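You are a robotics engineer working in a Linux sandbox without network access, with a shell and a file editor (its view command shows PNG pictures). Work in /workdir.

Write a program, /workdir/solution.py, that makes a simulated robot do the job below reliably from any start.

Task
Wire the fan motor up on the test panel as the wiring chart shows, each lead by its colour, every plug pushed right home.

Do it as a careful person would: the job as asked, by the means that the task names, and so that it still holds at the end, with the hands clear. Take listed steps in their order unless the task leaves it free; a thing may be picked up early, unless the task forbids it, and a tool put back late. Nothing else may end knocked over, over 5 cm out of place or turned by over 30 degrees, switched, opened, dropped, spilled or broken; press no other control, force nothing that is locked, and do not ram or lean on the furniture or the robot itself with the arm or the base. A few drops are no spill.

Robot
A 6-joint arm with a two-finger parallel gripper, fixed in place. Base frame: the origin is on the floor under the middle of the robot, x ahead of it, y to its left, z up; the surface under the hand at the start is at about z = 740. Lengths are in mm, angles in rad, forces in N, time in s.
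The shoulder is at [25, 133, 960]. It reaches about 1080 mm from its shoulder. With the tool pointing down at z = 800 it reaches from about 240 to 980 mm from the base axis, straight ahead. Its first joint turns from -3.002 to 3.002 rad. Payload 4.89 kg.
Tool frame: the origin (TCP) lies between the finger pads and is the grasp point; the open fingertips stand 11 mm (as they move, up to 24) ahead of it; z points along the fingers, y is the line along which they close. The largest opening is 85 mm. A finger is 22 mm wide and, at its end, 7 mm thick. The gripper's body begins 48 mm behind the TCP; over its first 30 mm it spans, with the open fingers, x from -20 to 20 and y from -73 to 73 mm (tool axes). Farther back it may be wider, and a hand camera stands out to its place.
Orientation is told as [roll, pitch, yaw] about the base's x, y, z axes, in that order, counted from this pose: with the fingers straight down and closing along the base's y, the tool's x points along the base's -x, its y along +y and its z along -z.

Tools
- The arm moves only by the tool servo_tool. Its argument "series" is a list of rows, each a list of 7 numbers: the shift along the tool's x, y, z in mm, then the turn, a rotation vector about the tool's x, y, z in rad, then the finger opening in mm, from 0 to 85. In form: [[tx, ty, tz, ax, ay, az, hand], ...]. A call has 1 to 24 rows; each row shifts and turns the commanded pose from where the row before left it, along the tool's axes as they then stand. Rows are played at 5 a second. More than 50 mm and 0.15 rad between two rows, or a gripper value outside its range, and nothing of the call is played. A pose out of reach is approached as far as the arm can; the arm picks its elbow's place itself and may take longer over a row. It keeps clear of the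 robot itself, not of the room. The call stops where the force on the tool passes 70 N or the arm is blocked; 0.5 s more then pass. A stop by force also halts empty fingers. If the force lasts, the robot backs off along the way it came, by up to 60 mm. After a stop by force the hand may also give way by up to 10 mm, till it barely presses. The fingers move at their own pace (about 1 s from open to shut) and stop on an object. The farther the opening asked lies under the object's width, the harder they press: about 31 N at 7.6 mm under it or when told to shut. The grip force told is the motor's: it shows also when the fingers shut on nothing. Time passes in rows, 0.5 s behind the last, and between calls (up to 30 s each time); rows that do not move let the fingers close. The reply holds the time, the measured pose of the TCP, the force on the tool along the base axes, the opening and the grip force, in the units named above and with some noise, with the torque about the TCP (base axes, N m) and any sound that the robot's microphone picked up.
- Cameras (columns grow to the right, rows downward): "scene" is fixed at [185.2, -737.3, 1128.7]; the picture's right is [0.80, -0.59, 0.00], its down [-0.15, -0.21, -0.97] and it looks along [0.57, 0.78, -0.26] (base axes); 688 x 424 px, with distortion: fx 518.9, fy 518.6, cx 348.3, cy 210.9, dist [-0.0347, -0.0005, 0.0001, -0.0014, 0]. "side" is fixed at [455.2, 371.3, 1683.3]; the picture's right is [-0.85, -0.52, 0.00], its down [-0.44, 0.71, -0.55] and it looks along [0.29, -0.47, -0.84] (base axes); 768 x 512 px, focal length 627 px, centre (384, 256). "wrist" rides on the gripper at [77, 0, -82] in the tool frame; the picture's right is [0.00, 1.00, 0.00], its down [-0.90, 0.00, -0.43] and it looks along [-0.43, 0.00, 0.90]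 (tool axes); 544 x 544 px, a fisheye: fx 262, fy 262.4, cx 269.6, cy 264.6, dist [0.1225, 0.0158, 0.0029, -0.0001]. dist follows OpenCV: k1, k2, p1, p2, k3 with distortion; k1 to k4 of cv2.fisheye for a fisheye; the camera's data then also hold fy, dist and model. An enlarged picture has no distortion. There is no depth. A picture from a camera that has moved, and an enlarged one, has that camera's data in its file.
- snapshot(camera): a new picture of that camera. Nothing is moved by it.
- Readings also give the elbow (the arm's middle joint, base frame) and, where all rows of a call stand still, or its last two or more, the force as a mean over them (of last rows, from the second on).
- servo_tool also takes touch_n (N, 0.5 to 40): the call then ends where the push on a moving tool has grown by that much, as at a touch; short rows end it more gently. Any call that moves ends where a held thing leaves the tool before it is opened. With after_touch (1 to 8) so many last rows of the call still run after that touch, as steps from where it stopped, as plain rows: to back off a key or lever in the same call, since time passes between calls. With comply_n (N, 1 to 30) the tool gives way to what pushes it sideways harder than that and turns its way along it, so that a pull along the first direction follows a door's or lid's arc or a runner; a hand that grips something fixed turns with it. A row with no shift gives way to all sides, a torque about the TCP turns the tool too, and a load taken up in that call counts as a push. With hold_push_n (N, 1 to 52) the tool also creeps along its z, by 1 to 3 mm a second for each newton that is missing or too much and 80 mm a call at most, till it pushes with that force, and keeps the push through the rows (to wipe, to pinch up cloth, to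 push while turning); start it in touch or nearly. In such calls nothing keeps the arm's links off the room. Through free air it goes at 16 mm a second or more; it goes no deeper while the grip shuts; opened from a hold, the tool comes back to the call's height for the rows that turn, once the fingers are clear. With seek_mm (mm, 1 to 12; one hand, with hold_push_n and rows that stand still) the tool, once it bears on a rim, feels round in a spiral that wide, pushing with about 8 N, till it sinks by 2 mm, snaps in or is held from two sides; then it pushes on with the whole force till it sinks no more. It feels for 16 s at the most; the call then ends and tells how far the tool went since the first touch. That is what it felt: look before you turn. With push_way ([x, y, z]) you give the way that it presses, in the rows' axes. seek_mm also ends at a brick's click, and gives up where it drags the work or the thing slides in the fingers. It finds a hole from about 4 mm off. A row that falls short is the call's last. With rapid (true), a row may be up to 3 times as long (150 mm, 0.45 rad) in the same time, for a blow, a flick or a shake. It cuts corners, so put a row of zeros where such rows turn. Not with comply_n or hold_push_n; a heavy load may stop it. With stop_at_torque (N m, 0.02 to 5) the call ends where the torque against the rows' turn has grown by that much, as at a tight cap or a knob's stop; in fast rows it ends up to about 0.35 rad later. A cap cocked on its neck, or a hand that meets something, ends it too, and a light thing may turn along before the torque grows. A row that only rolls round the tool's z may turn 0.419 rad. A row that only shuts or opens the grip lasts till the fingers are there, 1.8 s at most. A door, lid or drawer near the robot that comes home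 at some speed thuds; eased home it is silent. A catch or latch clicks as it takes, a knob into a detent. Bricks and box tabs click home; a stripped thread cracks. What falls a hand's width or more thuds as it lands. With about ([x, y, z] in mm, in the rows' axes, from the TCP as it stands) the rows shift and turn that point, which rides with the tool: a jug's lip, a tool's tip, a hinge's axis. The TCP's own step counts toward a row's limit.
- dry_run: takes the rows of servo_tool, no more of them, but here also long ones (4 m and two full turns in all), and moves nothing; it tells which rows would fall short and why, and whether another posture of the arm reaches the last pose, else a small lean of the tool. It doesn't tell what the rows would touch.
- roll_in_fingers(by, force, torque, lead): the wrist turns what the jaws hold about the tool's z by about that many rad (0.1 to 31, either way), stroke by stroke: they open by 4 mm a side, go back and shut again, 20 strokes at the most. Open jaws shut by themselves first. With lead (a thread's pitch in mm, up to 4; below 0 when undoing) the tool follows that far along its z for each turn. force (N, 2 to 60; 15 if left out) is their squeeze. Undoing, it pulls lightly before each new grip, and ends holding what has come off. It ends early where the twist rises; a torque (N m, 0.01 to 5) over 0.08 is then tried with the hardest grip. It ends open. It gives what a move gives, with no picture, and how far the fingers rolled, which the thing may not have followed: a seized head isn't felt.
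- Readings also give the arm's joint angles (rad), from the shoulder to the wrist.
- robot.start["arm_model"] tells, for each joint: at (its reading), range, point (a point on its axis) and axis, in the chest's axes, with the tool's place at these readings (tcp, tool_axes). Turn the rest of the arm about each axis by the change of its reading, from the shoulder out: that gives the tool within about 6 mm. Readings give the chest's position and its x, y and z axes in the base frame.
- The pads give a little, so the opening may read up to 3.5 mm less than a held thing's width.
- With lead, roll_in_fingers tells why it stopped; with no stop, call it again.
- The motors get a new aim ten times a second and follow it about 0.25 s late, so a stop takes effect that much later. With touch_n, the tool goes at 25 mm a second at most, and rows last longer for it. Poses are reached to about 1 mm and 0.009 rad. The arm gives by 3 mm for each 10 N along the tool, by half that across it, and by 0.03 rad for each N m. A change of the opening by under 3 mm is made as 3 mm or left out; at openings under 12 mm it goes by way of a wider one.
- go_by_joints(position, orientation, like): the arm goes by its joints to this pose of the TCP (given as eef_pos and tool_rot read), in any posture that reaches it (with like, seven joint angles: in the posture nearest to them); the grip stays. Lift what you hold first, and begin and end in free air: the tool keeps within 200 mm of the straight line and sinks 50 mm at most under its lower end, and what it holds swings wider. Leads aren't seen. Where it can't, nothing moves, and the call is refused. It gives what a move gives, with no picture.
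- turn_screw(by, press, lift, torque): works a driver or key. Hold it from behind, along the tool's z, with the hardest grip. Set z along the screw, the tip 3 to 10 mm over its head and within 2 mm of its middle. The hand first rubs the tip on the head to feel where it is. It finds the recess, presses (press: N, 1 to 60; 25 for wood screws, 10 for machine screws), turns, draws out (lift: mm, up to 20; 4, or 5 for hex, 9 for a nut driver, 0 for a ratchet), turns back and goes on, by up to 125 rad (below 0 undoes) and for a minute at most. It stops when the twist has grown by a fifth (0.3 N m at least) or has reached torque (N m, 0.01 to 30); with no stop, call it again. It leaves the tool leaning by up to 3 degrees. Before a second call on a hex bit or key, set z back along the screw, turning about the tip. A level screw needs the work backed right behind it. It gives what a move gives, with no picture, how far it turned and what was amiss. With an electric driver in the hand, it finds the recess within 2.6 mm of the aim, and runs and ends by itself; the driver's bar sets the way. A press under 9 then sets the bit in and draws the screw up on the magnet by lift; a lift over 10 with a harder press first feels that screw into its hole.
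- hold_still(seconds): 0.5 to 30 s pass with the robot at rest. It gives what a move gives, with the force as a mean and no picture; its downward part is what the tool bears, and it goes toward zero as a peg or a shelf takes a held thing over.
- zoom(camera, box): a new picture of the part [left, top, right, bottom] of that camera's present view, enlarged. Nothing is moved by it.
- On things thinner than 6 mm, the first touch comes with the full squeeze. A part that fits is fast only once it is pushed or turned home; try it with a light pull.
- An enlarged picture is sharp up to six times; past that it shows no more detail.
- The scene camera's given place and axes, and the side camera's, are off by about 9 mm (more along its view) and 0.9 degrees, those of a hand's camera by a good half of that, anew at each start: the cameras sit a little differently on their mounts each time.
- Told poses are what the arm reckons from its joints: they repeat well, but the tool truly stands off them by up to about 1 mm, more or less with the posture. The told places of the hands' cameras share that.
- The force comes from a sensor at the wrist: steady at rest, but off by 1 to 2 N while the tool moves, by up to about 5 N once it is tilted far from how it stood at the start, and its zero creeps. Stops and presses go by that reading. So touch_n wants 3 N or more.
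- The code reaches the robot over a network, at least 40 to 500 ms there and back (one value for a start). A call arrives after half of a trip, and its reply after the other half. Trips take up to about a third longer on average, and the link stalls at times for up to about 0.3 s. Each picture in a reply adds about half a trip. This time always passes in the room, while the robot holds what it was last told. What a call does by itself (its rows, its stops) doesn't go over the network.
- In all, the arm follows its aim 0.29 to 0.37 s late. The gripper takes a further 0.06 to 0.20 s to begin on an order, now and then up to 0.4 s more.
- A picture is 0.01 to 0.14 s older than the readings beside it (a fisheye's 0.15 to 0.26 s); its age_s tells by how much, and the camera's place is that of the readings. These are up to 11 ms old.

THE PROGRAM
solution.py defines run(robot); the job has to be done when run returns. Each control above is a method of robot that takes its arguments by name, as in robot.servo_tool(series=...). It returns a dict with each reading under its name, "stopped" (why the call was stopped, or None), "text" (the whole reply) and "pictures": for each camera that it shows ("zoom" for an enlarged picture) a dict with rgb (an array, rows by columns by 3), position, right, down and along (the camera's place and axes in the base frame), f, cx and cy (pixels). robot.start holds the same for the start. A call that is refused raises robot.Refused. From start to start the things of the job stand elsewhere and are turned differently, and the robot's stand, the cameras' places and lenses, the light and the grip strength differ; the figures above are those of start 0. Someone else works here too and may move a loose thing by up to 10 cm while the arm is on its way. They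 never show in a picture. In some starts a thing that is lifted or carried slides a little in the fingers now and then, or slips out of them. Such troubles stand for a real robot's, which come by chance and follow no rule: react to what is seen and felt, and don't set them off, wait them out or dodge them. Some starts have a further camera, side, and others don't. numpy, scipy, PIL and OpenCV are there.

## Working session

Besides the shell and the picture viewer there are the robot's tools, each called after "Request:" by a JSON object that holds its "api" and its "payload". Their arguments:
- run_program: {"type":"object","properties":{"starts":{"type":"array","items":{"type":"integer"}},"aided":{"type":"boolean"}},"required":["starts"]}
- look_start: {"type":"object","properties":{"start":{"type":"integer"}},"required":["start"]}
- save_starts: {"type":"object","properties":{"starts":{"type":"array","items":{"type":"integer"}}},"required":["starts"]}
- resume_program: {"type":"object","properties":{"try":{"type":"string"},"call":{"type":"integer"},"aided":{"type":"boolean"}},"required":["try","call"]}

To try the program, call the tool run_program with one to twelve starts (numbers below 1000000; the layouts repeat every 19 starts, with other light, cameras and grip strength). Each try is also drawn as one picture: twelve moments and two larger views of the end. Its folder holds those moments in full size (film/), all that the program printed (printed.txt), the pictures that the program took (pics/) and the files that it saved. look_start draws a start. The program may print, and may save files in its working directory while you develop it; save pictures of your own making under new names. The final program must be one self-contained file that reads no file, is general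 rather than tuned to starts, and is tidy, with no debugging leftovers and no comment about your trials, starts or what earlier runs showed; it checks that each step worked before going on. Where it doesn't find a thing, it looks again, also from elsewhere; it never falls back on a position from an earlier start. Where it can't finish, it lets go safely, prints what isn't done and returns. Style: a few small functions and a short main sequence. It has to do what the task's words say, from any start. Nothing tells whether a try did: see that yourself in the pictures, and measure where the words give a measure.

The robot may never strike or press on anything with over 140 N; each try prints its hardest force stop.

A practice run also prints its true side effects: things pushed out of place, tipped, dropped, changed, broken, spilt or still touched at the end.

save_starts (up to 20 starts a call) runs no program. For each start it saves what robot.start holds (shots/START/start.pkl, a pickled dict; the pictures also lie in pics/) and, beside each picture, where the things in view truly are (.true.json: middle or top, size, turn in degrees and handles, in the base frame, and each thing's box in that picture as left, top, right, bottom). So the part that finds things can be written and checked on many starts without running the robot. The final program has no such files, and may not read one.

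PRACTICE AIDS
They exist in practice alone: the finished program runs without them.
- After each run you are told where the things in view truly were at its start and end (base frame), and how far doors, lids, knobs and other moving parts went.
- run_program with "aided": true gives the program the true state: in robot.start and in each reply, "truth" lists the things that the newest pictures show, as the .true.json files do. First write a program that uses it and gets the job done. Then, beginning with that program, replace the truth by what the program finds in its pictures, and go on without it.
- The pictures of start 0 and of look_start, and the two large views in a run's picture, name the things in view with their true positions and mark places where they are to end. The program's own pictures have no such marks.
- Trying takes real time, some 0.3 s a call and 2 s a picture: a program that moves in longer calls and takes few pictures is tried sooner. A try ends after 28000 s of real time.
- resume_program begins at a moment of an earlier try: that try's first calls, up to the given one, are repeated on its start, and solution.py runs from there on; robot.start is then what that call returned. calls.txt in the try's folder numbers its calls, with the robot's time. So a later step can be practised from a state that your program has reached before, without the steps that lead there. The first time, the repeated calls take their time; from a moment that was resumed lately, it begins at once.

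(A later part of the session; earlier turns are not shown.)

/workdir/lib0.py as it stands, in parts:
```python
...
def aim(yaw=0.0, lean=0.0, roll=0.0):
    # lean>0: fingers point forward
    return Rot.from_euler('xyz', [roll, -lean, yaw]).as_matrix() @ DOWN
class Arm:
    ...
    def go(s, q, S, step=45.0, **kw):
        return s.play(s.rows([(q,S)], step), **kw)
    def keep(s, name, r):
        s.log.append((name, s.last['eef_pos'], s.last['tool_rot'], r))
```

Request:
{"api": "run_program", "payload": {"starts": [0], "aided": true}}

```text
start 0: the program ran to its end; ended at 11 s after 14 calls; force stops 0; side effects: none; picture: runs/002_start0/film.png
truly, at the start (base frame, mm): red test lead middle [645.0, -66.0, 744.0]; red plug middle [757.0, -4.0, 747.0], turned -91.0 degrees; red plug middle [757.0, -132.0, 747.0], turned -93.0 degrees; yellow test lead middle [708.0, -357.0, 743.0]; yellow plug middle [792.0, -262.0, 747.0], turned -69.0 degrees; yellow plug middle [834.0, -371.0, 747.0], turned -69.0 degrees; blue test lead middle [682.0, 60.0, 743.0]; blue plug middle [741.0, 171.0, 747.0], turned -57.0 degrees; blue plug middle [807.0, 77.0, 747.0], turned -54.0 degrees; black test lead middle [688.0, -154.0, 744.0]; black plug middle [786.0, -73.0, 747.0], turned -78.0 degrees; black plug middle [810.0, -187.0, 747.0], turned -78.0 degrees
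truly, at the end (base frame, mm): red test lead middle [645.0, -66.0, 744.0]; red plug middle [757.0, -4.0, 747.0], turned -91.0 degrees; red plug middle [757.0, -132.0, 747.0], turned -93.0 degrees; yellow test lead middle [708.0, -357.0, 743.0]; yellow plug middle [792.0, -262.0, 747.0], turned -69.0 degrees; yellow plug middle [834.0, -371.0, 747.0], turned -69.0 degrees; blue test lead middle [682.0, 60.0, 743.0]; blue plug middle [741.0, 171.0, 747.0], turned -57.0 degrees; blue plug middle [807.0, 77.0, 747.0], turned -54.0 degrees; black test lead middle [688.0, -154.0, 744.0]; black plug middle [786.0, -73.0, 747.0], turned -78.0 degrees; black plug middle [810.0, -187.0, 747.0], turned -78.0 degrees; wiring chart middle [1014.0, 105.0, 873.0], turned -90.0 degrees; wing nut middle [770.0, -487.0, 757.0], turned -105.0 degrees; wide washer middle [710.0, -487.0, 757.0], turned -90.0 degrees; brass bush middle [835.0, -487.0, 757.0], turned -90.0 degrees
osture reaches the last pose from here)', 'truth': [{'name': 'red test lead', 'centre': [645.0, -66.0, 744.0], 'corners': [[733.0, -3.0, 747.0], [597.0, -22.0, 743.0], [594.0, -107.0, 742.0], [732.0, -131.0, 747.0]], 'top_z': 747.0}, {'name': 'red plug', 'centre': [757.0, -4.0, 747.0], 'size': [14.0, 13.0, 53.0], 'yaw': -91.0, 'tilt': 88, 'foot_top_z': [740.0, 754.0]}, {'name': 'red plug', 'centre': [757.0, -132.0, 747.0], 'size': [14.0, 13.0, 53.0], 'yaw': -93.0, 'tilt': 90, 'foot_top_z': [740.0, 753.0]}, {'name': 'yellow test lead', 'centre': [708.0, -357.0, 743.0], 'corners': [[770.0, -271.0, 747.0], [646.0, -343.0, 742.0], [667.0, -406.0, 742.0], [811.0, -380.0, 747.0]], 'top_z': 747.0}, {'name': 'yellow plug', 'centre': [792.0, -262.0, 747.0], 'size': [14.0, 13.0, 53.0], 'yaw': -69.0, 'tilt': 90, 'foot_top_z':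 [740.0, 753.0]}, {'name': 'yellow plug', 'centre': [834.0, -371.0, 747.0], 'size': [14.0, 13.0, 53.0], 'yaw': -69.0, 'tilt': 90, 'foot_top_z': [740.0, 753.0]}, {'name': 'blue test lead', 'centre': [682.0, 60.0, 743.0], 'corners': [[720.0, 158.0, 747.0], [621.0, 78.0, 742.0], [664.0, -2.0, 742.0], [788.0, 62.0, 747.0]], 'top_z': 747.0}, {'name': 'blue plug', 'centre': [741.0, 171.0, 747.0], 'size': [14.0, 13.0, 53.0], 'yaw': -57.0, 'tilt': 90, 'foot_top_z': [740.0, 753.0]}, {'name': 'blue plug', 'centre': [807.0, 77.0, 747.0], 'size': [14.0, 13.0, 53.0], 'yaw': -54.0, 'tilt': 90, 'foot_top_z': [740.0, 753.0]}, {'name': 'black test lead', 'centre': [688.0, -154.0, 744.0], 'corners': [[762.0, -78.0, 747.0], [629.0, -130.0, 746.0], [642.0, -201.0, 742.0], [786.0, -192.0, 747.0]], 'top_z': 747.0}, {'name': 'black plug', 'centre': [786.0, -73.0, 747.0], 'size': [14.0, 13.0, 53.0], 'yaw': -78.0, 'tilt': 90, 'foot_top_z': [740.0, 753.0]}, {'name': 'black plug', 'centre': [810.0, -187.0, 747.0], 'size': [14.0, 13.0, 53.0], 'yaw': -78.0, 'tilt': 90, 'foot_top_z': [740.0, 753.0]}, {'name': 'wiring chart', 'centre': [1014.0, 105.0, 873.0], 'size': [420.0, 193.0, 265.0], 'yaw': -90.0, 'tilt': 0, 'foot_top_z': [740.0, 1005.0]}, {'name': 'wing nut', 'centre': [770.0, -487.0, 757.0], 'size': [39.0, 15.0, 18.0], 'yaw': -105.0, 'tilt': 0, 'foot_top_z': [748.0, 766.0]}, {'name': 'wide washer', 'centre': [710.0, -487.0, 757.0], 'size': [24.0, 24.0, 2.0], 'yaw': -90.0, 'tilt': 0, 'foot_top_z': [756.0, 758.0]}, {'name': 'brass bush', 'centre': [835.0, -487.0, 757.0], 'size': [13.0, 13.0, 19.0], 'yaw': -90.0, 'tilt': 0, 'foot_top_z': [748.0, 767.0]}], 'pictures': {}}
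```

```bash
cd /workdir; ls -R runs/002_start0 | head -70; cut -c1-600 runs/002_start0/printed.txt; cat runs/002_start0/calls.txt | cut -c1-200
```

```text
runs/002_start0:
calls.txt
film
film.png
log.pkl
pics
printed.txt
solution.py

runs/002_start0/film:
00_0s.png
01_0s.png
02_5s.png
03_5s.png
04_5s.png
05_5s.png
06_10s.png
07_10s.png
08_10s.png
09_10s.png
10_11s.png
11_11s.png

runs/002_start0/pics:
000_scene.json
000_scene.png
000_side.json
000_side.png
000_wrist.json
000_wrist.png
002_wrist.json
002_wrist.png
004_wrist.json
004_wrist.png
006_zoom.json
006_zoom.png
008_wrist.json
008_wrist.png
009_zoom.json
009_zoom.png
011_wrist.json
011_wrist.png
012_zoom.json
012_zoom.png
014_zoom.json
014_zoom.png
t: 2.6
eef_pos: [640.1, -60.3, 1000.3]
tool_rot: [0.004, 0.002, -0.002]
ft_force: [-0.2, -0.2, -0.7]
ft_torque: [0.03, -0.02, 0.0]
opening: 85.0
grasp_force: 0.1
joint angles: [-0.337, 0.234, 0.0, 1.677, 1.909, 1.567, -0.335]
elbow: [155.1, -25.9, 1373.1]
joints allow a turn about the tool's z of: [3.316, -2.618]
chest position: [-0.2, -0.0, 960.2]
chest axes: [[1.0, -0.0001, 0.0], [0.0001, 1.0, 0.0], [0.0, 0.0, 1.0]] dict_keys([]) 2.2466177940368652
taken dict_keys(['stopped', 'text', 'taken', 'truth', 'pictures']) 3.8450429439544678
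t: 4.9
eef_pos: [640.3, -60.3, 900.1]
tool_rot: [-0.003, -0.7, 0.0]
ft_force: [0.1, -1.6, -0.6]
ft_torque: [0.17, -0.05, 0.14]
opening: 85.0
grasp_force: 0.1
joint angles: [-0.457, 0.314, 0.0, 2.304, 3.267, 1.285, -0.36]
elbow: [181.0, -52.0, 1364.0]
joints allow a turn about the tool's z of: [3.316, -2.618]
chest position: [-0.2, 0.1, 960.2]
chest axes: [[1.0, 0.0, 0.0], [0.0, 1.0, 0.0], [0.0, 0.0, 1.0]]
1.76 times; it has an f, cx and cy of its own {'position': array([527.7, -60.9, 912.9]), 'right': array([ 8.e-04,  1.e+00, -2.e-03]), 'down': array([0.4112, 0.0014, 0.9116]), 'along': array([ 0.9116, -0.0016, -0.4112]), 'f': 461.9, 'cx': 266.4, 'cy': 255.3, 'age_s': 0.198} (544, 544, 3) 10.163811445236206
t: 7.2
eef_pos: [760.6, -59.3, 829.8]
tool_rot: [0.0, -0.702, 0.004]
ft_force: [-0.6, -2.0, -0.6]
ft_torque: [0.21, -0.12, 0.17]
opening: 13.7
grasp_force: 0.0
joint angles: [-0.356, 0.663, 0.0, 1.97, 3.3, 1.34, -0.281]
elbow: [307.0, -85.2, 1294.9]
joints allow a turn about the tool's z of: [3.316, -2.793]
chest position: [-0.1, 0.1, 960.2]
chest axes: [[1.0, 0.0, 0.0], [0.0, 1.0, 0.0], [0.0, 0.0, 1.0]]
t: 9.8
eef_pos: [759.6, -60.3, 800.6]
tool_rot: [-0.004, 0.0, -0.002]
ft_force: [-0.1, 0.1, -0.2]
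ft_torque: [-0.01, 0.0, 0.01]
opening: 13.7
grasp_force: 0.1
joint angles: [-0.278, 0.714, 0.0, 1.511, 2.227, 1.574, -0.276]
elbow: [329.9, -68.9, 1281.0]
joints allow a turn about the tool's z of: [3.316, -2.793]
chest position: [-0.2, 0.1, 960.2]
chest axes: [[1.0, 0.0, 0.0], [0.0, 1.0, 0.0], [0.0, 0.0, 1.0]]
every row is in reach
{'stopped': None, 'text': 'would fall short: row 1 (row 1: joint 3 at its end (1 is at the shoulder); short by 78.0 mm and 0.0 rad; no clear posture reaches the last pose from here)', 'would fall short': 'row 1 (row 1: joint 3 at its end (1 is at the shoulder); short by 78.0 mm and 0.0 rad; no clear posture reaches the last pose from here)', 'truth': [{'name': 'red test lead', 'centre': [645.0, -66.0, 744.0], 'corners': [[733.0, -3.0, 747.0], [597.0, -22.0, 743.0], [594.0, -107.0, 742.0], [732.0, -131.0, 747.0]], 'top_z': 747.0}, {'name': 'red plug', 'centre': [757.0, -4.0, 747.0], 'size': [14
1 2.6 s servo_tool
2 2.8 s snapshot
3 4.9 s servo_tool
4 5.0 s snapshot
5 5.3 s zoom
6 7.2 s servo_tool
7 7.4 s snapshot
8 7.7 s zoom
9 9.8 s servo_tool
10 10.0 s snapshot
11 10.2 s zoom
12 10.5 s zoom
13 10.8 s dry_run
14 10.9 s dry_run
```

```bash
cd /workdir; cat > tmp/tile.py <<'E'
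import sys, cv2, numpy as np
out=sys.argv[1]; n=int(sys.argv[2]); fs=sys.argv[3:]
ims=[]
for f in fs:
    im=cv2.imread(f); cv2.putText(im,f.split('/')[-1][:-4],(5,15),0,0.5,(0,255,255),1); ims.append(im)
h=max(i.shape[0] for i in ims); w=max(i.shape[1] for i in ims)
ims=[cv2.copyMakeBorder(i,0,h-i.shape[0],0,w-i.shape[1],0) for i in ims]
while len(ims)%n: ims.append(np.zeros_like(ims[0]))
cv2.imwrite(out,np.vstack([np.hstack(ims[k:k+n]) for k in range(0,len(ims),n)]))
E
cd runs/002_start0/pics; python3 /workdir/tmp/tile.py /workdir/tmp/a.png 3 002_wrist.png 004_wrist.png 006_zoom.png 008_wrist.png 009_zoom.png 011_wrist.png 012_zoom.png 014_zoom.png
```

```text
(no output)
```

View /workdir/tmp/a.png

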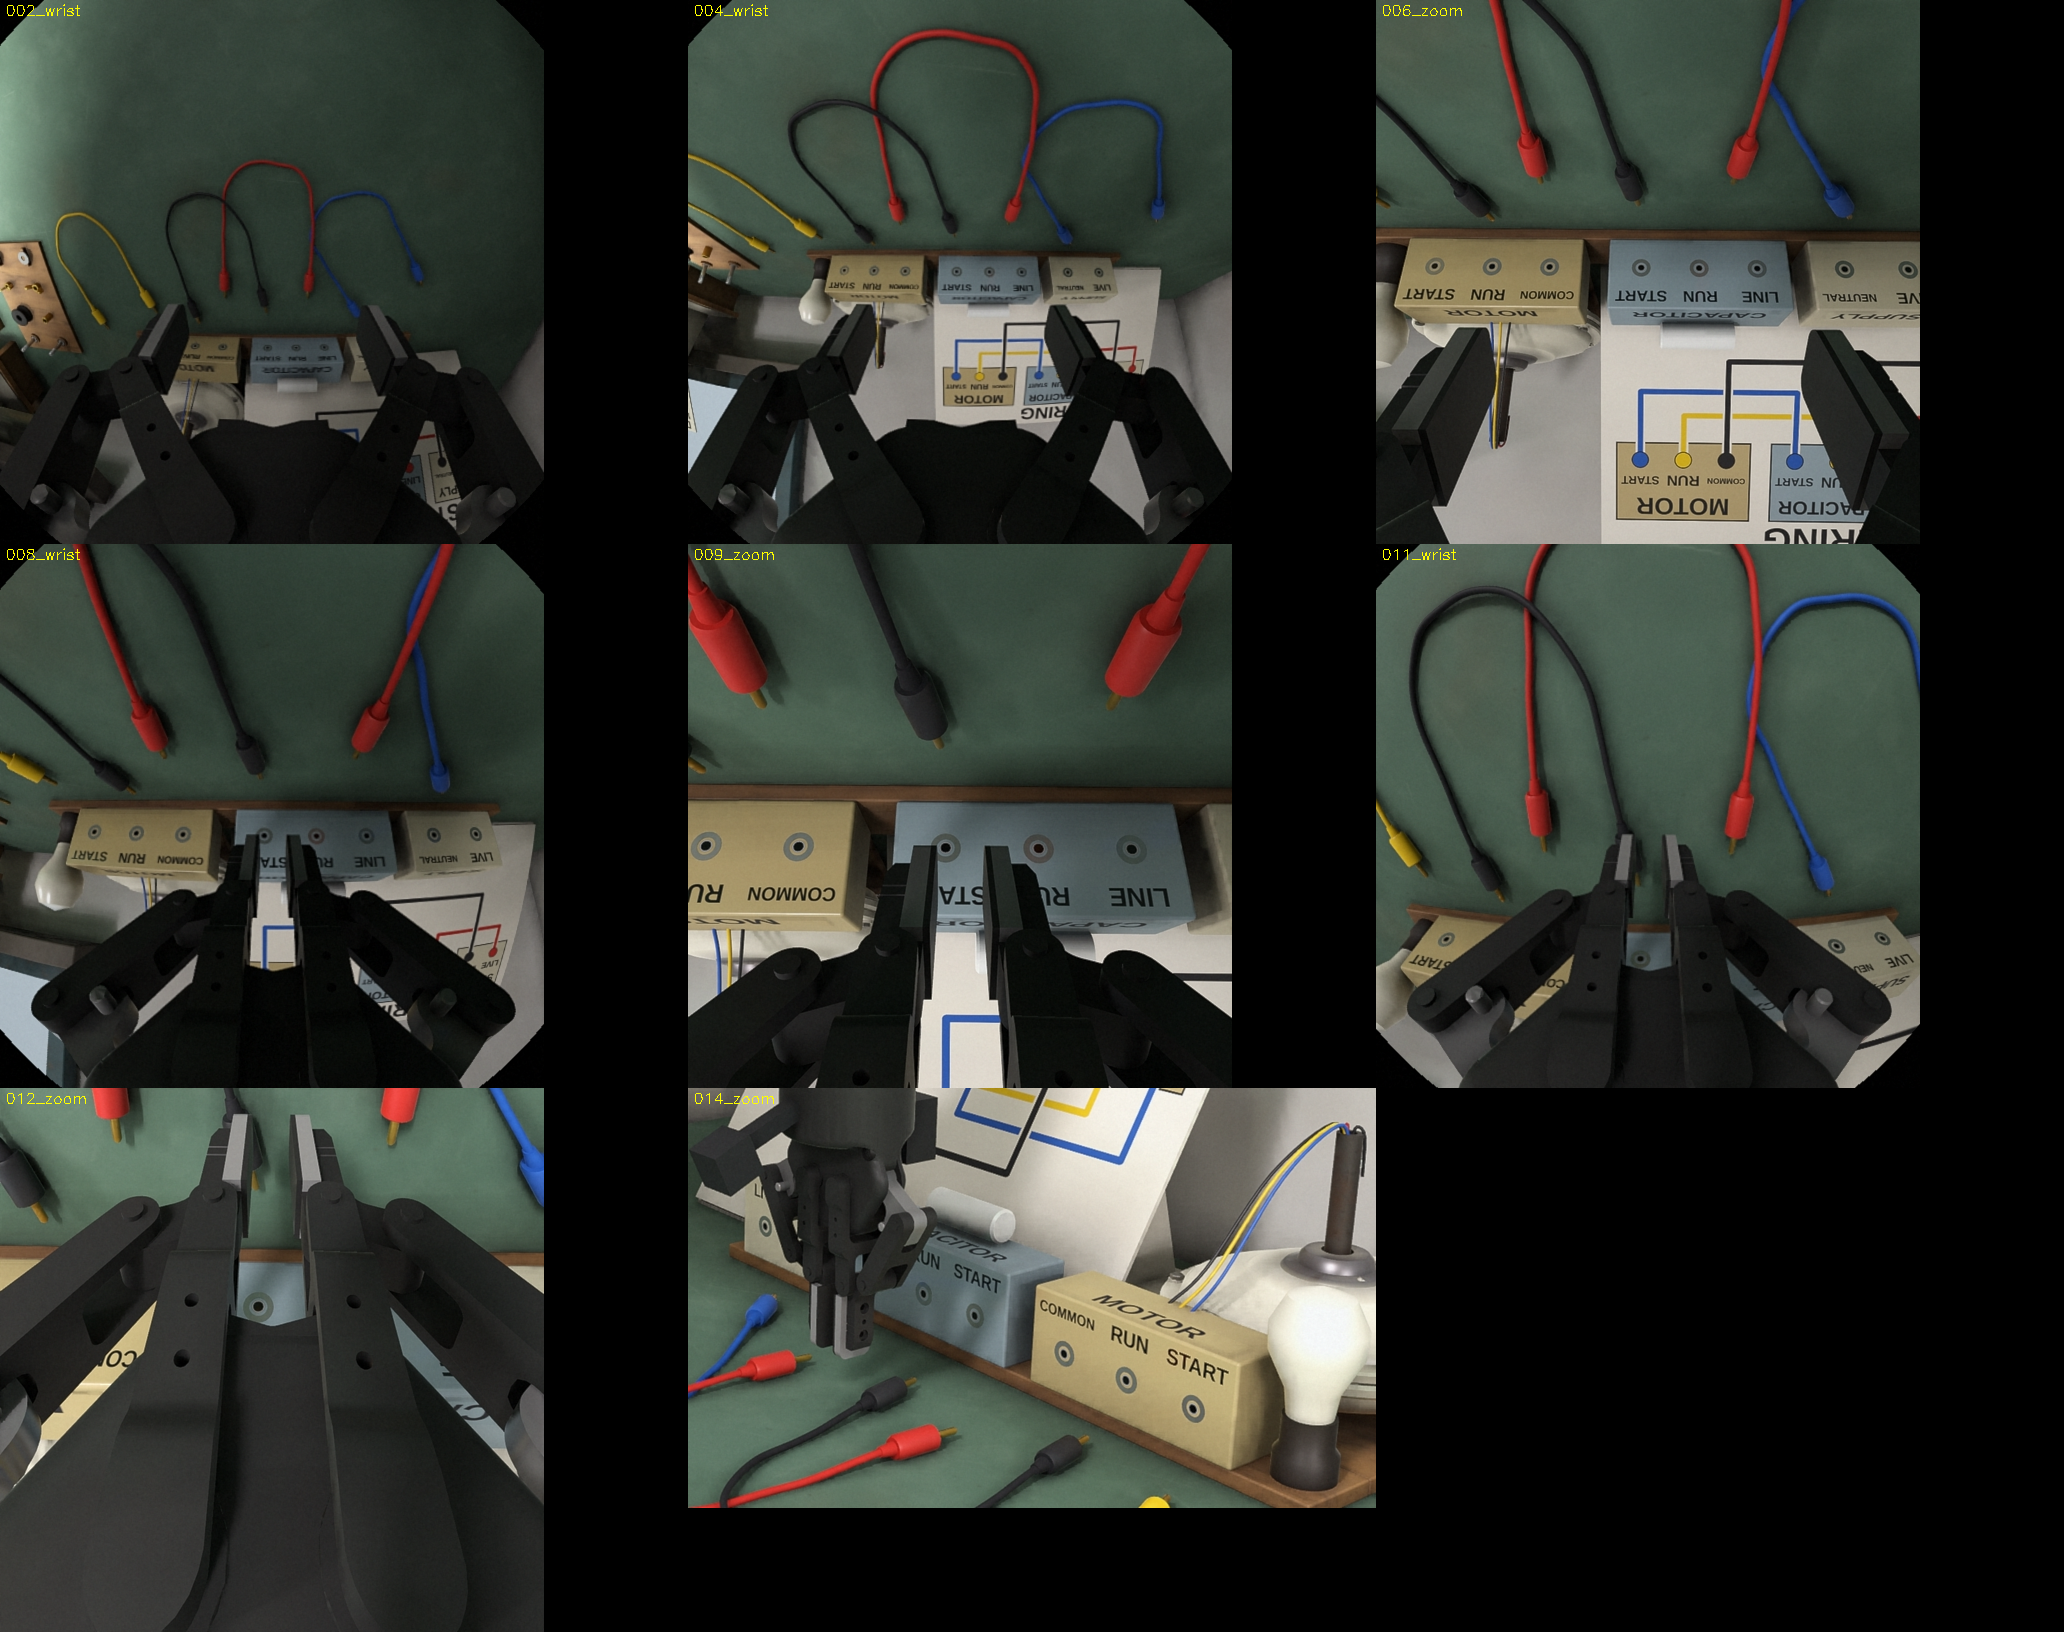

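```bash
cd /workdir; cat runs/002_start0/pics/012_zoom.json; echo; cat runs/002_start0/pics/011_wrist.json; echo; cat runs/002_start0/pics/014_zoom.json; echo;  cat > cam.py <<'E'
import numpy as np, cv2
def axes(c): return np.array([c['right'], c['down'], c['along']], float).T
def project(c, P):
    Q = (np.asarray(P,float) - c['position']) @ axes(c)
    x,y,z = Q[...,0],Q[...,1],Q[...,2]
    fy=c.get('fy',c['f'])
    if c.get('model')=='fisheye':
        r=np.hypot(x,y)+1e-9; t=np.arctan2(r,z); k=c['dist']
        d=t*(1+k[0]*t**2+k[1]*t**4+k[2]*t**6+k[3]*t**8)/r
        u,v=x*d,y*d
    else:
        u,v=x/z,y/z
        if 'dist' in c:
            k1,k2,p1,p2,k3=c['dist']; r2=u*u+v*v; g=1+k1*r2+k2*r2**2+k3*r2**3
            u,v=u*g+2*p1*u*v+p2*(r2+2*u*u), v*g+p1*(r2+2*v*v)+2*p2*u*v
    return np.stack([c['f']*u+c['cx'], fy*v+c['cy']],-1)
def rays(c, uv):
    uv=np.asarray(uv,float); u=(uv[...,0]-c['cx'])/c['f']; v=(uv[...,1]-c['cy'])/c.get('fy',c['f'])
    if c.get('model')=='fisheye':
        d=np.hypot(u,v)+1e-9; t=d.copy(); k=c['dist']
        for _ in range(20):
            t-= (t*(1+k[0]*t**2+k[1]*t**4+k[2]*t**6+k[3]*t**8)-d)/(1+3*k[0]*t**2+5*k[1]*t**4+7*k[2]*t**6+9*k[3]*t**8)
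        D=np.stack([u/d*np.sin(t),v/d*np.sin(t),np.cos(t)],-1)
    else:
        D=np.stack([u,v,np.ones_like(u)],-1); D/=np.linalg.norm(D,axis=-1,keepdims=True)
    return D@axes(c).T
def tri(os,ds):
    A=sum(np.eye(3)-np.outer(d,d) for d in ds); b=sum((np.eye(3)-np.outer(d,d))@o for o,d in zip(os,ds))
    P=np.linalg.solve(A,b); return P,[np.linalg.norm(np.cross(P-o,d)) for o,d in zip(os,ds)]
E
python3 - <<'E'
import pickle,sys
from cam import *
L=pickle.load(open('runs/002_start0/log.pkl','rb'))
C=[list(l[3]['pictures'].values())[0] for l in L]
def dots(c,box):
    g=c['rgb'].astype(np.float32).mean(2)
    out=[]
    for u,v in box:
        w=cv2.GaussianBlur(g,(0,0),0.7)[v-4:v+5,u-4:u+5]; j,i=np.unravel_index(w.argmin(),w.shape); u+=i-4; v+=j-4
        w=g[v-2:v+3,u-2:u+3]; w=np.clip(np.median(w)-w,0,None); yy,xx=np.mgrid[-2:3,-2:3]
        out.append((u+(w*xx).sum()/w.sum(),v+(w*yy).sum()/w.sum()))
    return np.array(out)
a=dots(C[1],[(156,270),(186,271),(217,271),(269,272),(301,272),(334,273),(380,273),(410,273)])
b=dots(C[3],[(94,288),(136,289),(183,290),(264,291),(316,292),(366,292),(433,290),(475,290)])
for p,q in zip(rays(C[1],a),rays(C[3],b)):
    print(*tri([C[1]['position'],C[3]['position']],[p,q]))
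E
```

```text
{"position": [681.6, -60.5, 882.0], "right": [-0.0003, 1.0, -0.0036], "down": [0.9016, 0.0019, 0.4324], "along": [0.4324, -0.0032, -0.9016], "f": 370.0, "cx": 266.3, "cy": -10.6, "age_s": 0.214}
{"position": [681.6, -60.5, 882.1], "right": [-0.0003, 1.0, -0.0036], "down": [0.9019, 0.0018, 0.432], "along": [0.432, -0.0032, -0.9019], "f": 262.0, "cx": 269.6, "cy": 264.6, "fy": 262.4, "dist": [0.1225, 0.0158, 0.0029, -0.0001], "model": "fisheye", "age_s": 0.22}
{"position": [185.2, -737.3, 1128.7], "right": [0.8046, -0.5939, 0.0], "down": [-0.1521, -0.2061, -0.9666], "along": [0.5741, 0.7777, -0.2561], "f": 1665.7, "cx": 79.2, "cy": 35.1, "age_s": 0.088}
[ 864.43057005 -227.25072863  769.61576087] [np.float64(0.22307261498151193), np.float64(0.22389374483445326)]
[ 862.64436797 -180.99525378  770.55380565] [np.float64(0.20249508043674488), np.float64(0.20301300151800525)]
[ 861.8971262  -135.63365958  771.33408765] [np.float64(0.41527859628946934), np.float64(0.41538219712537783)]
[868.90131479 -64.10828804 769.08023987] [np.float64(0.5534026218458122), np.float64(0.5534016376911274)]
[872.86789948 -16.9300506  768.07076937] [np.float64(0.4399124061245001), np.float64(0.4399414419933582)]
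[871.365382    29.82654659 768.98623634] [np.float64(0.2264648728769424), np.float64(0.2267119060088023)]
[868.43507132  98.72224708 770.58789109] [np.float64(0.10513567074605829), np.float64(0.10665521196205013)]
[868.26496117 149.79961683 770.98356684] [np.float64(0.1977099798686243), np.float64(0.19899048309628808)]
```

```bash
cd /workdir; cat lib0.py > solution.py; cat >> solution.py <<'E'
def run(robot):
    a = Arm(robot)
    r = a.go([640,70,1030], aim(0,1.15)); print(r['eef_pos'], r['tool_rot'], r['stopped'], r['joint angles'])
    a.last=robot.hold_still(seconds=0.5)
    a.keep('over',robot.snapshot(camera='wrist'))
    a.keep('overz',robot.zoom(camera='wrist', box=[110,60,430,300]))
    for y in (280,40,-200):
        r = a.go([700,y,950], aim(0,0.25)); print(r['eef_pos'], r['tool_rot'], r['stopped'], r['joint angles'])
        a.last=robot.hold_still(seconds=0.5)
        a.keep('top',robot.snapshot(camera='wrist'))
    pickle.dump(a.log, open('log.pkl','wb'))
E
```

```text
(no output)
```

Request:
{"api": "run_program", "payload": {"starts": [1,5,7,16], "aided": true}}

```text
start 1: the program ran to its end; ended at 15 s after 13 calls; force stops 0; side effects: none; picture: runs/003_start1/film.png
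truly, at the start (base frame, mm): red test lead middle [586.0, 192.0, 743.0]; red plug middle [701.0, 246.0, 747.0], turned -92.0 degrees; red plug middle [696.0, 130.0, 747.0], turned -92.0 degrees; yellow test lead middle [488.0, -51.0, 743.0]; yellow plug middle [590.0, 23.0, 747.0], turned -81.0 degrees; yellow plug middle [608.0, -91.0, 747.0], turned -81.0 degrees; blue test lead middle [509.0, 385.0, 743.0]; blue plug middle [632.0, 415.0, 747.0], turned -103.0 degrees; blue plug middle [605.0, 302.0, 747.0], turned -103.0 degrees; black test lead middle [587.0, 47.0, 743.0]; black plug middle [705.0, 91.0, 747.0], turned -97.0 degrees; black plug middle [692.0, -24.0, 747.0], turned -97.0 degrees; wide washer middle [610.0, -337.0, 757.0], turned -90.0 degrees
truly, at the end (base frame, mm): red test lead middle [586.0, 192.0, 743.0]; red plug middle [701.0, 246.0, 747.0], turned -92.0 degrees; red plug middle [696.0, 130.0, 747.0], turned -92.0 degrees; yellow test lead middle [488.0, -51.0, 743.0]; yellow plug middle [590.0, 23.0, 747.0], turned -81.0 degrees; yellow plug middle [608.0, -91.0, 747.0], turned -81.0 degrees; blue test lead middle [509.0, 385.0, 743.0]; blue plug middle [632.0, 415.0, 747.0], turned -103.0 degrees; blue plug middle [605.0, 302.0, 747.0], turned -103.0 degrees; black test lead middle [587.0, 47.0, 743.0]; black plug middle [705.0, 91.0, 747.0], turned -97.0 degrees; black plug middle [692.0, -24.0, 747.0], turned -97.0 degrees; brass bush middle [735.0, -337.0, 757.0], turned -90.0 degrees; wing nut middle [670.0, -337.0, 757.0], turned -105.0 degrees; hanger bolt middle [800.0, -337.0, 769.0], turned -90.0 degrees; wide washer middle [610.0, -337.0, 757.0], turned -90.0 degrees
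[639.4, 69.9, 1030.2] [0.0, -1.148, 0.002] None [-0.185, 0.227, 0.0, 2.372, 3.738, 1.4, -0.077]
[700.5, 280.1, 949.3] [-0.003, -0.248, -0.009] None [0.243, 0.456, 0.0, 1.597, 2.292, 1.635, 0.244]
[701.2, 39.3, 949.7] [0.0, -0.251, 0.0] None [-0.164, 0.323, 0.0, 1.794, 2.365, 1.529, -0.161]
[701.1, -199.6, 949.1] [0.005, -0.244, 0.0] None [-0.552, 0.387, 0.0, 1.688, 2.281, 1.438, -0.539]

start 5: the program ran to its end; ended at 18 s after 13 calls; force stops 0; side effects: none; picture: runs/003_start5/film.png
truly, at the start (base frame, mm): red test lead middle [606.0, 203.0, 744.0]; red plug middle [735.0, 247.0, 747.0], turned -91.0 degrees; red plug middle [702.0, 142.0, 747.0], turned -90.0 degrees; yellow test lead middle [571.0, -101.0, 743.0]; yellow plug middle [694.0, -72.0, 747.0], turned -104.0 degrees; yellow plug middle [666.0, -185.0, 747.0], turned -104.0 degrees; blue test lead middle [738.0, 517.0, 743.0]; blue plug middle [864.0, 531.0, 747.0], turned -111.0 degrees; blue plug middle [822.0, 423.0, 747.0], turned -111.0 degrees; black test lead middle [627.0, 182.0, 743.0]; black plug middle [755.0, 195.0, 747.0], turned -111.0 degrees; black plug middle [704.0, 81.0, 747.0], turned -113.0 degrees
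truly, at the end (base frame, mm): red test lead middle [606.0, 203.0, 744.0]; red plug middle [735.0, 247.0, 747.0], turned -91.0 degrees; red plug middle [702.0, 142.0, 747.0], turned -90.0 degrees; yellow test lead middle [571.0, -101.0, 743.0]; yellow plug middle [694.0, -72.0, 747.0], turned -104.0 degrees; yellow plug middle [666.0, -185.0, 747.0], turned -104.0 degrees; blue test lead middle [738.0, 517.0, 743.0]; blue plug middle [864.0, 531.0, 747.0], turned -111.0 degrees; blue plug middle [822.0, 423.0, 747.0], turned -111.0 degrees; black test lead middle [627.0, 182.0, 743.0]; black plug middle [755.0, 195.0, 747.0], turned -111.0 degrees; black plug middle [704.0, 81.0, 747.0], turned -113.0 degrees; wing nut middle [720.0, -337.0, 757.0], turned -105.0 degrees; wide washer middle [660.0, -337.0, 757.0], turned -90.0 degrees; brass bush middle [785.0, -337.0, 757.0], turned -90.0 degrees; hanger bolt middle [850.0, -337.0, 769.0], turned -90.0 degrees
[639.5, 69.8, 1029.0] [-0.002, -1.145, 0.003] None [-0.183, 0.227, 0.0, 2.372, 3.735, 1.403, -0.079]
[699.9, 280.8, 951.2] [0.0, -0.251, -0.002] None [0.241, 0.45, 0.0, 1.6, 2.297, 1.632, 0.237]
[700.5, 39.1, 949.3] [-0.002, -0.246, 0.002] None [-0.164, 0.323, 0.0, 1.792, 2.36, 1.532, -0.161]
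[700.3, -200.2, 949.8] [0.0, -0.246, 0.002] None [-0.552, 0.386, 0.0, 1.693, 2.288, 1.442, -0.539]

start 7: the program ran to its end; ended at 16 s after 13 calls; force stops 0; side effects: none; picture: runs/003_start7/film.png
truly, at the start (base frame, mm): red test lead middle [625.0, -6.0, 744.0]; red plug middle [739.0, 47.0, 747.0], turned -92.0 degrees; red plug middle [735.0, -69.0, 747.0], turned -93.0 degrees; yellow test lead middle [693.0, -315.0, 743.0]; yellow plug middle [793.0, -239.0, 747.0], turned -80.0 degrees; yellow plug middle [813.0, -353.0, 747.0], turned -80.0 degrees; blue test lead middle [652.0, 336.0, 743.0]; blue plug middle [779.0, 337.0, 747.0], turned -117.0 degrees; blue plug middle [726.0, 234.0, 747.0], turned -117.0 degrees; black test lead middle [695.0, -68.0, 743.0]; black plug middle [809.0, -14.0, 747.0], turned -92.0 degrees; black plug middle [805.0, -130.0, 747.0], turned -92.0 degrees
truly, at the end (base frame, mm): red test lead middle [625.0, -6.0, 744.0]; red plug middle [739.0, 47.0, 747.0], turned -92.0 degrees; red plug middle [735.0, -69.0, 747.0], turned -93.0 degrees; yellow test lead middle [693.0, -315.0, 743.0]; yellow plug middle [793.0, -239.0, 747.0], turned -80.0 degrees; yellow plug middle [813.0, -353.0, 747.0], turned -80.0 degrees; blue test lead middle [652.0, 336.0, 743.0]; blue plug middle [779.0, 337.0, 747.0], turned -117.0 degrees; blue plug middle [726.0, 234.0, 747.0], turned -117.0 degrees; black test lead middle [695.0, -68.0, 743.0]; black plug middle [809.0, -14.0, 747.0], turned -92.0 degrees; black plug middle [805.0, -130.0, 747.0], turned -92.0 degrees; wide washer middle [710.0, -437.0, 757.0], turned -90.0 degrees; wing nut middle [770.0, -437.0, 757.0], turned -105.0 degrees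; brass bush middle [835.0, -437.0, 757.0], turned -90.0 degrees; hanger bolt middle [900.0, -437.0, 769.0], turned -90.0 degrees
[639.6, 70.2, 1029.9] [0.0, -1.145, 0.0] None [-0.182, 0.225, 0.0, 2.37, 3.733, 1.408, -0.075]
[699.9, 279.8, 950.6] [-0.003, -0.251, 0.0] None [0.241, 0.452, 0.0, 1.6, 2.295, 1.634, 0.234]
[700.5, 40.0, 949.7] [0.002, -0.253, 0.0] None [-0.164, 0.321, 0.0, 1.798, 2.367, 1.529, -0.159]
[700.5, -200.3, 949.1] [0.007, -0.244, 0.0] None [-0.553, 0.387, 0.0, 1.689, 2.281, 1.436, -0.541]

start 16: the program ran to its end; ended at 13 s after 13 calls; force stops 0; side effects: none; picture: runs/003_start16/film.png
truly, at the start (base frame, mm): red test lead middle [558.0, 82.0, 745.0]; red plug middle [682.0, 97.0, 747.0], turned -108.0 degrees; red plug middle [644.0, -11.0, 747.0], turned -110.0 degrees; yellow test lead middle [585.0, -282.0, 743.0]; yellow plug middle [704.0, -241.0, 747.0], turned -98.0 degrees; yellow plug middle [687.0, -356.0, 747.0], turned -98.0 degrees; blue test lead middle [565.0, 203.0, 745.0]; blue plug middle [636.0, 309.0, 747.0], turned -63.0 degrees; blue plug middle [689.0, 207.0, 747.0], turned -61.0 degrees; black test lead middle [580.0, 17.0, 743.0]; black plug middle [702.0, 52.0, 747.0], turned -101.0 degrees; black plug middle [679.0, -62.0, 747.0], turned -101.0 degrees
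truly, at the end (base frame, mm): red test lead middle [558.0, 82.0, 745.0]; red plug middle [682.0, 97.0, 747.0], turned -108.0 degrees; red plug middle [644.0, -11.0, 747.0], turned -110.0 degrees; yellow test lead middle [585.0, -282.0, 743.0]; yellow plug middle [704.0, -241.0, 747.0], turned -98.0 degrees; yellow plug middle [687.0, -356.0, 747.0], turned -98.0 degrees; blue test lead middle [565.0, 203.0, 745.0]; blue plug middle [636.0, 309.0, 747.0], turned -63.0 degrees; blue plug middle [689.0, 207.0, 747.0], turned -61.0 degrees; black test lead middle [580.0, 17.0, 743.0]; black plug middle [702.0, 52.0, 747.0], turned -101.0 degrees; black plug middle [679.0, -62.0, 747.0], turned -101.0 degrees; brass bush middle [735.0, -487.0, 757.0], turned -90.0 degrees; wing nut middle [670.0, -487.0, 757.0], turned -105.0 degrees; hanger bolt middle [800.0, -487.0, 769.0], turned -90.0 degrees; wide washer middle [610.0, -487.0, 757.0], turned -90.0 degrees
[639.9, 70.1, 1030.5] [0.002, -1.147, -0.004] None [-0.18, 0.225, 0.0, 2.368, 3.735, 1.408, -0.073]
[699.3, 280.5, 949.9] [-0.005, -0.255, -0.002] None [0.244, 0.452, 0.0, 1.604, 2.302, 1.637, 0.237]
[701.3, 40.3, 949.9] [0.0, -0.246, 0.009] None [-0.162, 0.323, 0.0, 1.789, 2.354, 1.531, -0.166]
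[698.5, -200.2, 949.0] [0.0, -0.251, -0.005] None [-0.553, 0.382, 0.0, 1.702, 2.299, 1.442, -0.534]
```

```bash
cd /workdir; ls runs; cat runs/*start5/printed.txt; ls runs/*start5/pics
```

```text
002_start0
003_start1
003_start16
003_start5
003_start7
[639.5, 69.8, 1029.0] [-0.002, -1.145, 0.003] None [-0.183, 0.227, 0.0, 2.372, 3.735, 1.403, -0.079]
[699.9, 280.8, 951.2] [0.0, -0.251, -0.002] None [0.241, 0.45, 0.0, 1.6, 2.297, 1.632, 0.237]
[700.5, 39.1, 949.3] [-0.002, -0.246, 0.002] None [-0.164, 0.323, 0.0, 1.792, 2.36, 1.532, -0.161]
[700.3, -200.2, 949.8] [0.0, -0.246, 0.002] None [-0.552, 0.386, 0.0, 1.693, 2.288, 1.442, -0.539]
000_scene.json
000_scene.png
000_side.json
000_side.png
000_wrist.json
000_wrist.png
003_wrist.json
003_wrist.png
004_zoom.json
004_zoom.png
008_wrist.json
008_wrist.png
012_wrist.json
012_wrist.png
016_wrist.json
016_wrist.png
```

```bash
cd /workdir; python3 tmp/tile.py tmp/a.png 4 runs/003_start5/pics/{003_wrist,004_zoom,008_wrist,012_wrist}.png runs/003_start16/pics/{003_wrist,004_zoom,008_wrist,012_wrist}.png
```

```text
[ WARN:0@0.087] global loadsave.cpp:275 findDecoder imread_('runs/003_start16/pics/012_wrist.png'): can't open/read file: check file path/integrity
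Traceback (most recent call last):
  File "/workdir/tmp/tile.py", line 6, in <module>
    h=max(i.shape[0] for i in ims); w=max(i.shape[1] for i in ims)
  File "/workdir/tmp/tile.py", line 6, in <genexpr>
    h=max(i.shape[0] for i in ims); w=max(i.shape[1] for i in ims)
          ^^^^^^^
AttributeError: 'NoneType' object has no attribute 'shape'
```

View /workdir/tmp/a.png

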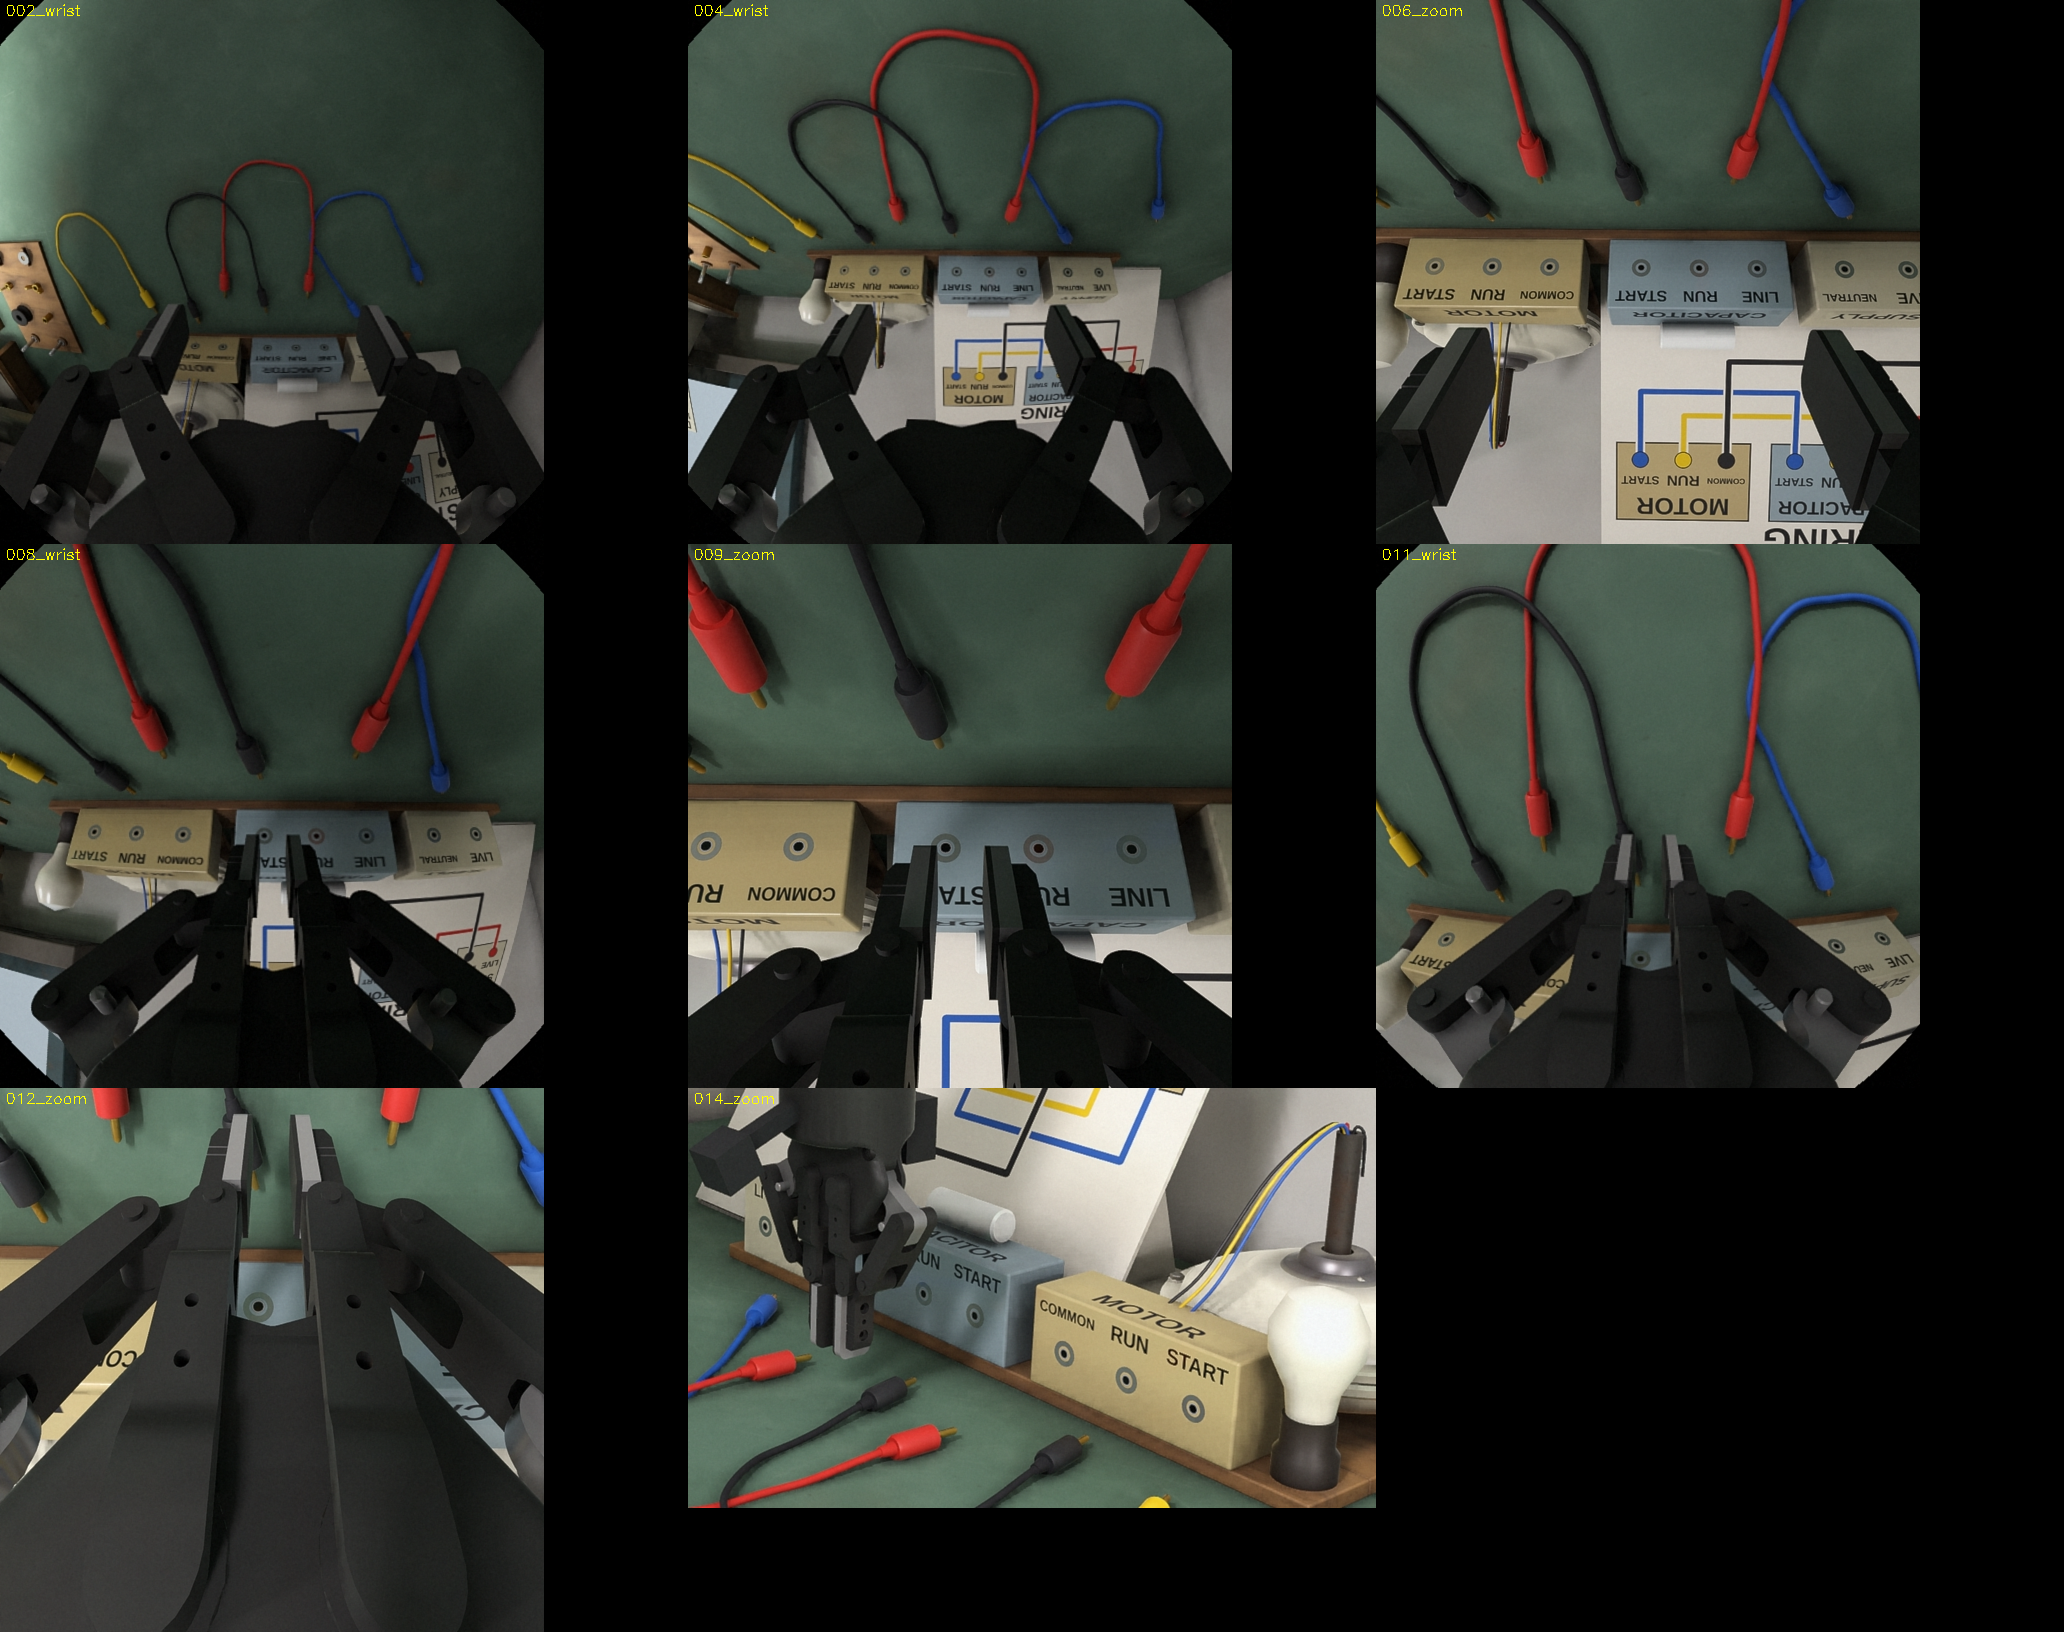

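```bash
cd /workdir; cat > tmp/show.py <<'E'
import sys, cv2, numpy as np, pickle
def load(run):
    return [(l[0], list(l[3]['pictures'].values())[0], l) for l in pickle.load(open(f'/workdir/runs/{run}/log.pkl','rb'))]
def tile(ims,n,out='/workdir/tmp/a.png',scale=1.0):
    h=max(i.shape[0] for i in ims); w=max(i.shape[1] for i in ims)
    ims=[cv2.copyMakeBorder(np.ascontiguousarray(i),0,h-i.shape[0],0,w-i.shape[1],0) for i in ims]
    while len(ims)%n: ims.append(np.zeros_like(ims[0]))
    m=np.vstack([np.hstack(ims[k:k+n]) for k in range(0,len(ims),n)])
    if scale!=1: m=cv2.resize(m,None,fx=scale,fy=scale,interpolation=cv2.INTER_AREA)
    cv2.imwrite(out,m[:,:,::-1])
E
python3 - <<'E'
from tmp.show import *
tile([x[1]['rgb'] for r in ['003_start5','003_start16'] for x in load(r)[:3]],3)
E
```

```text
(no output)
```

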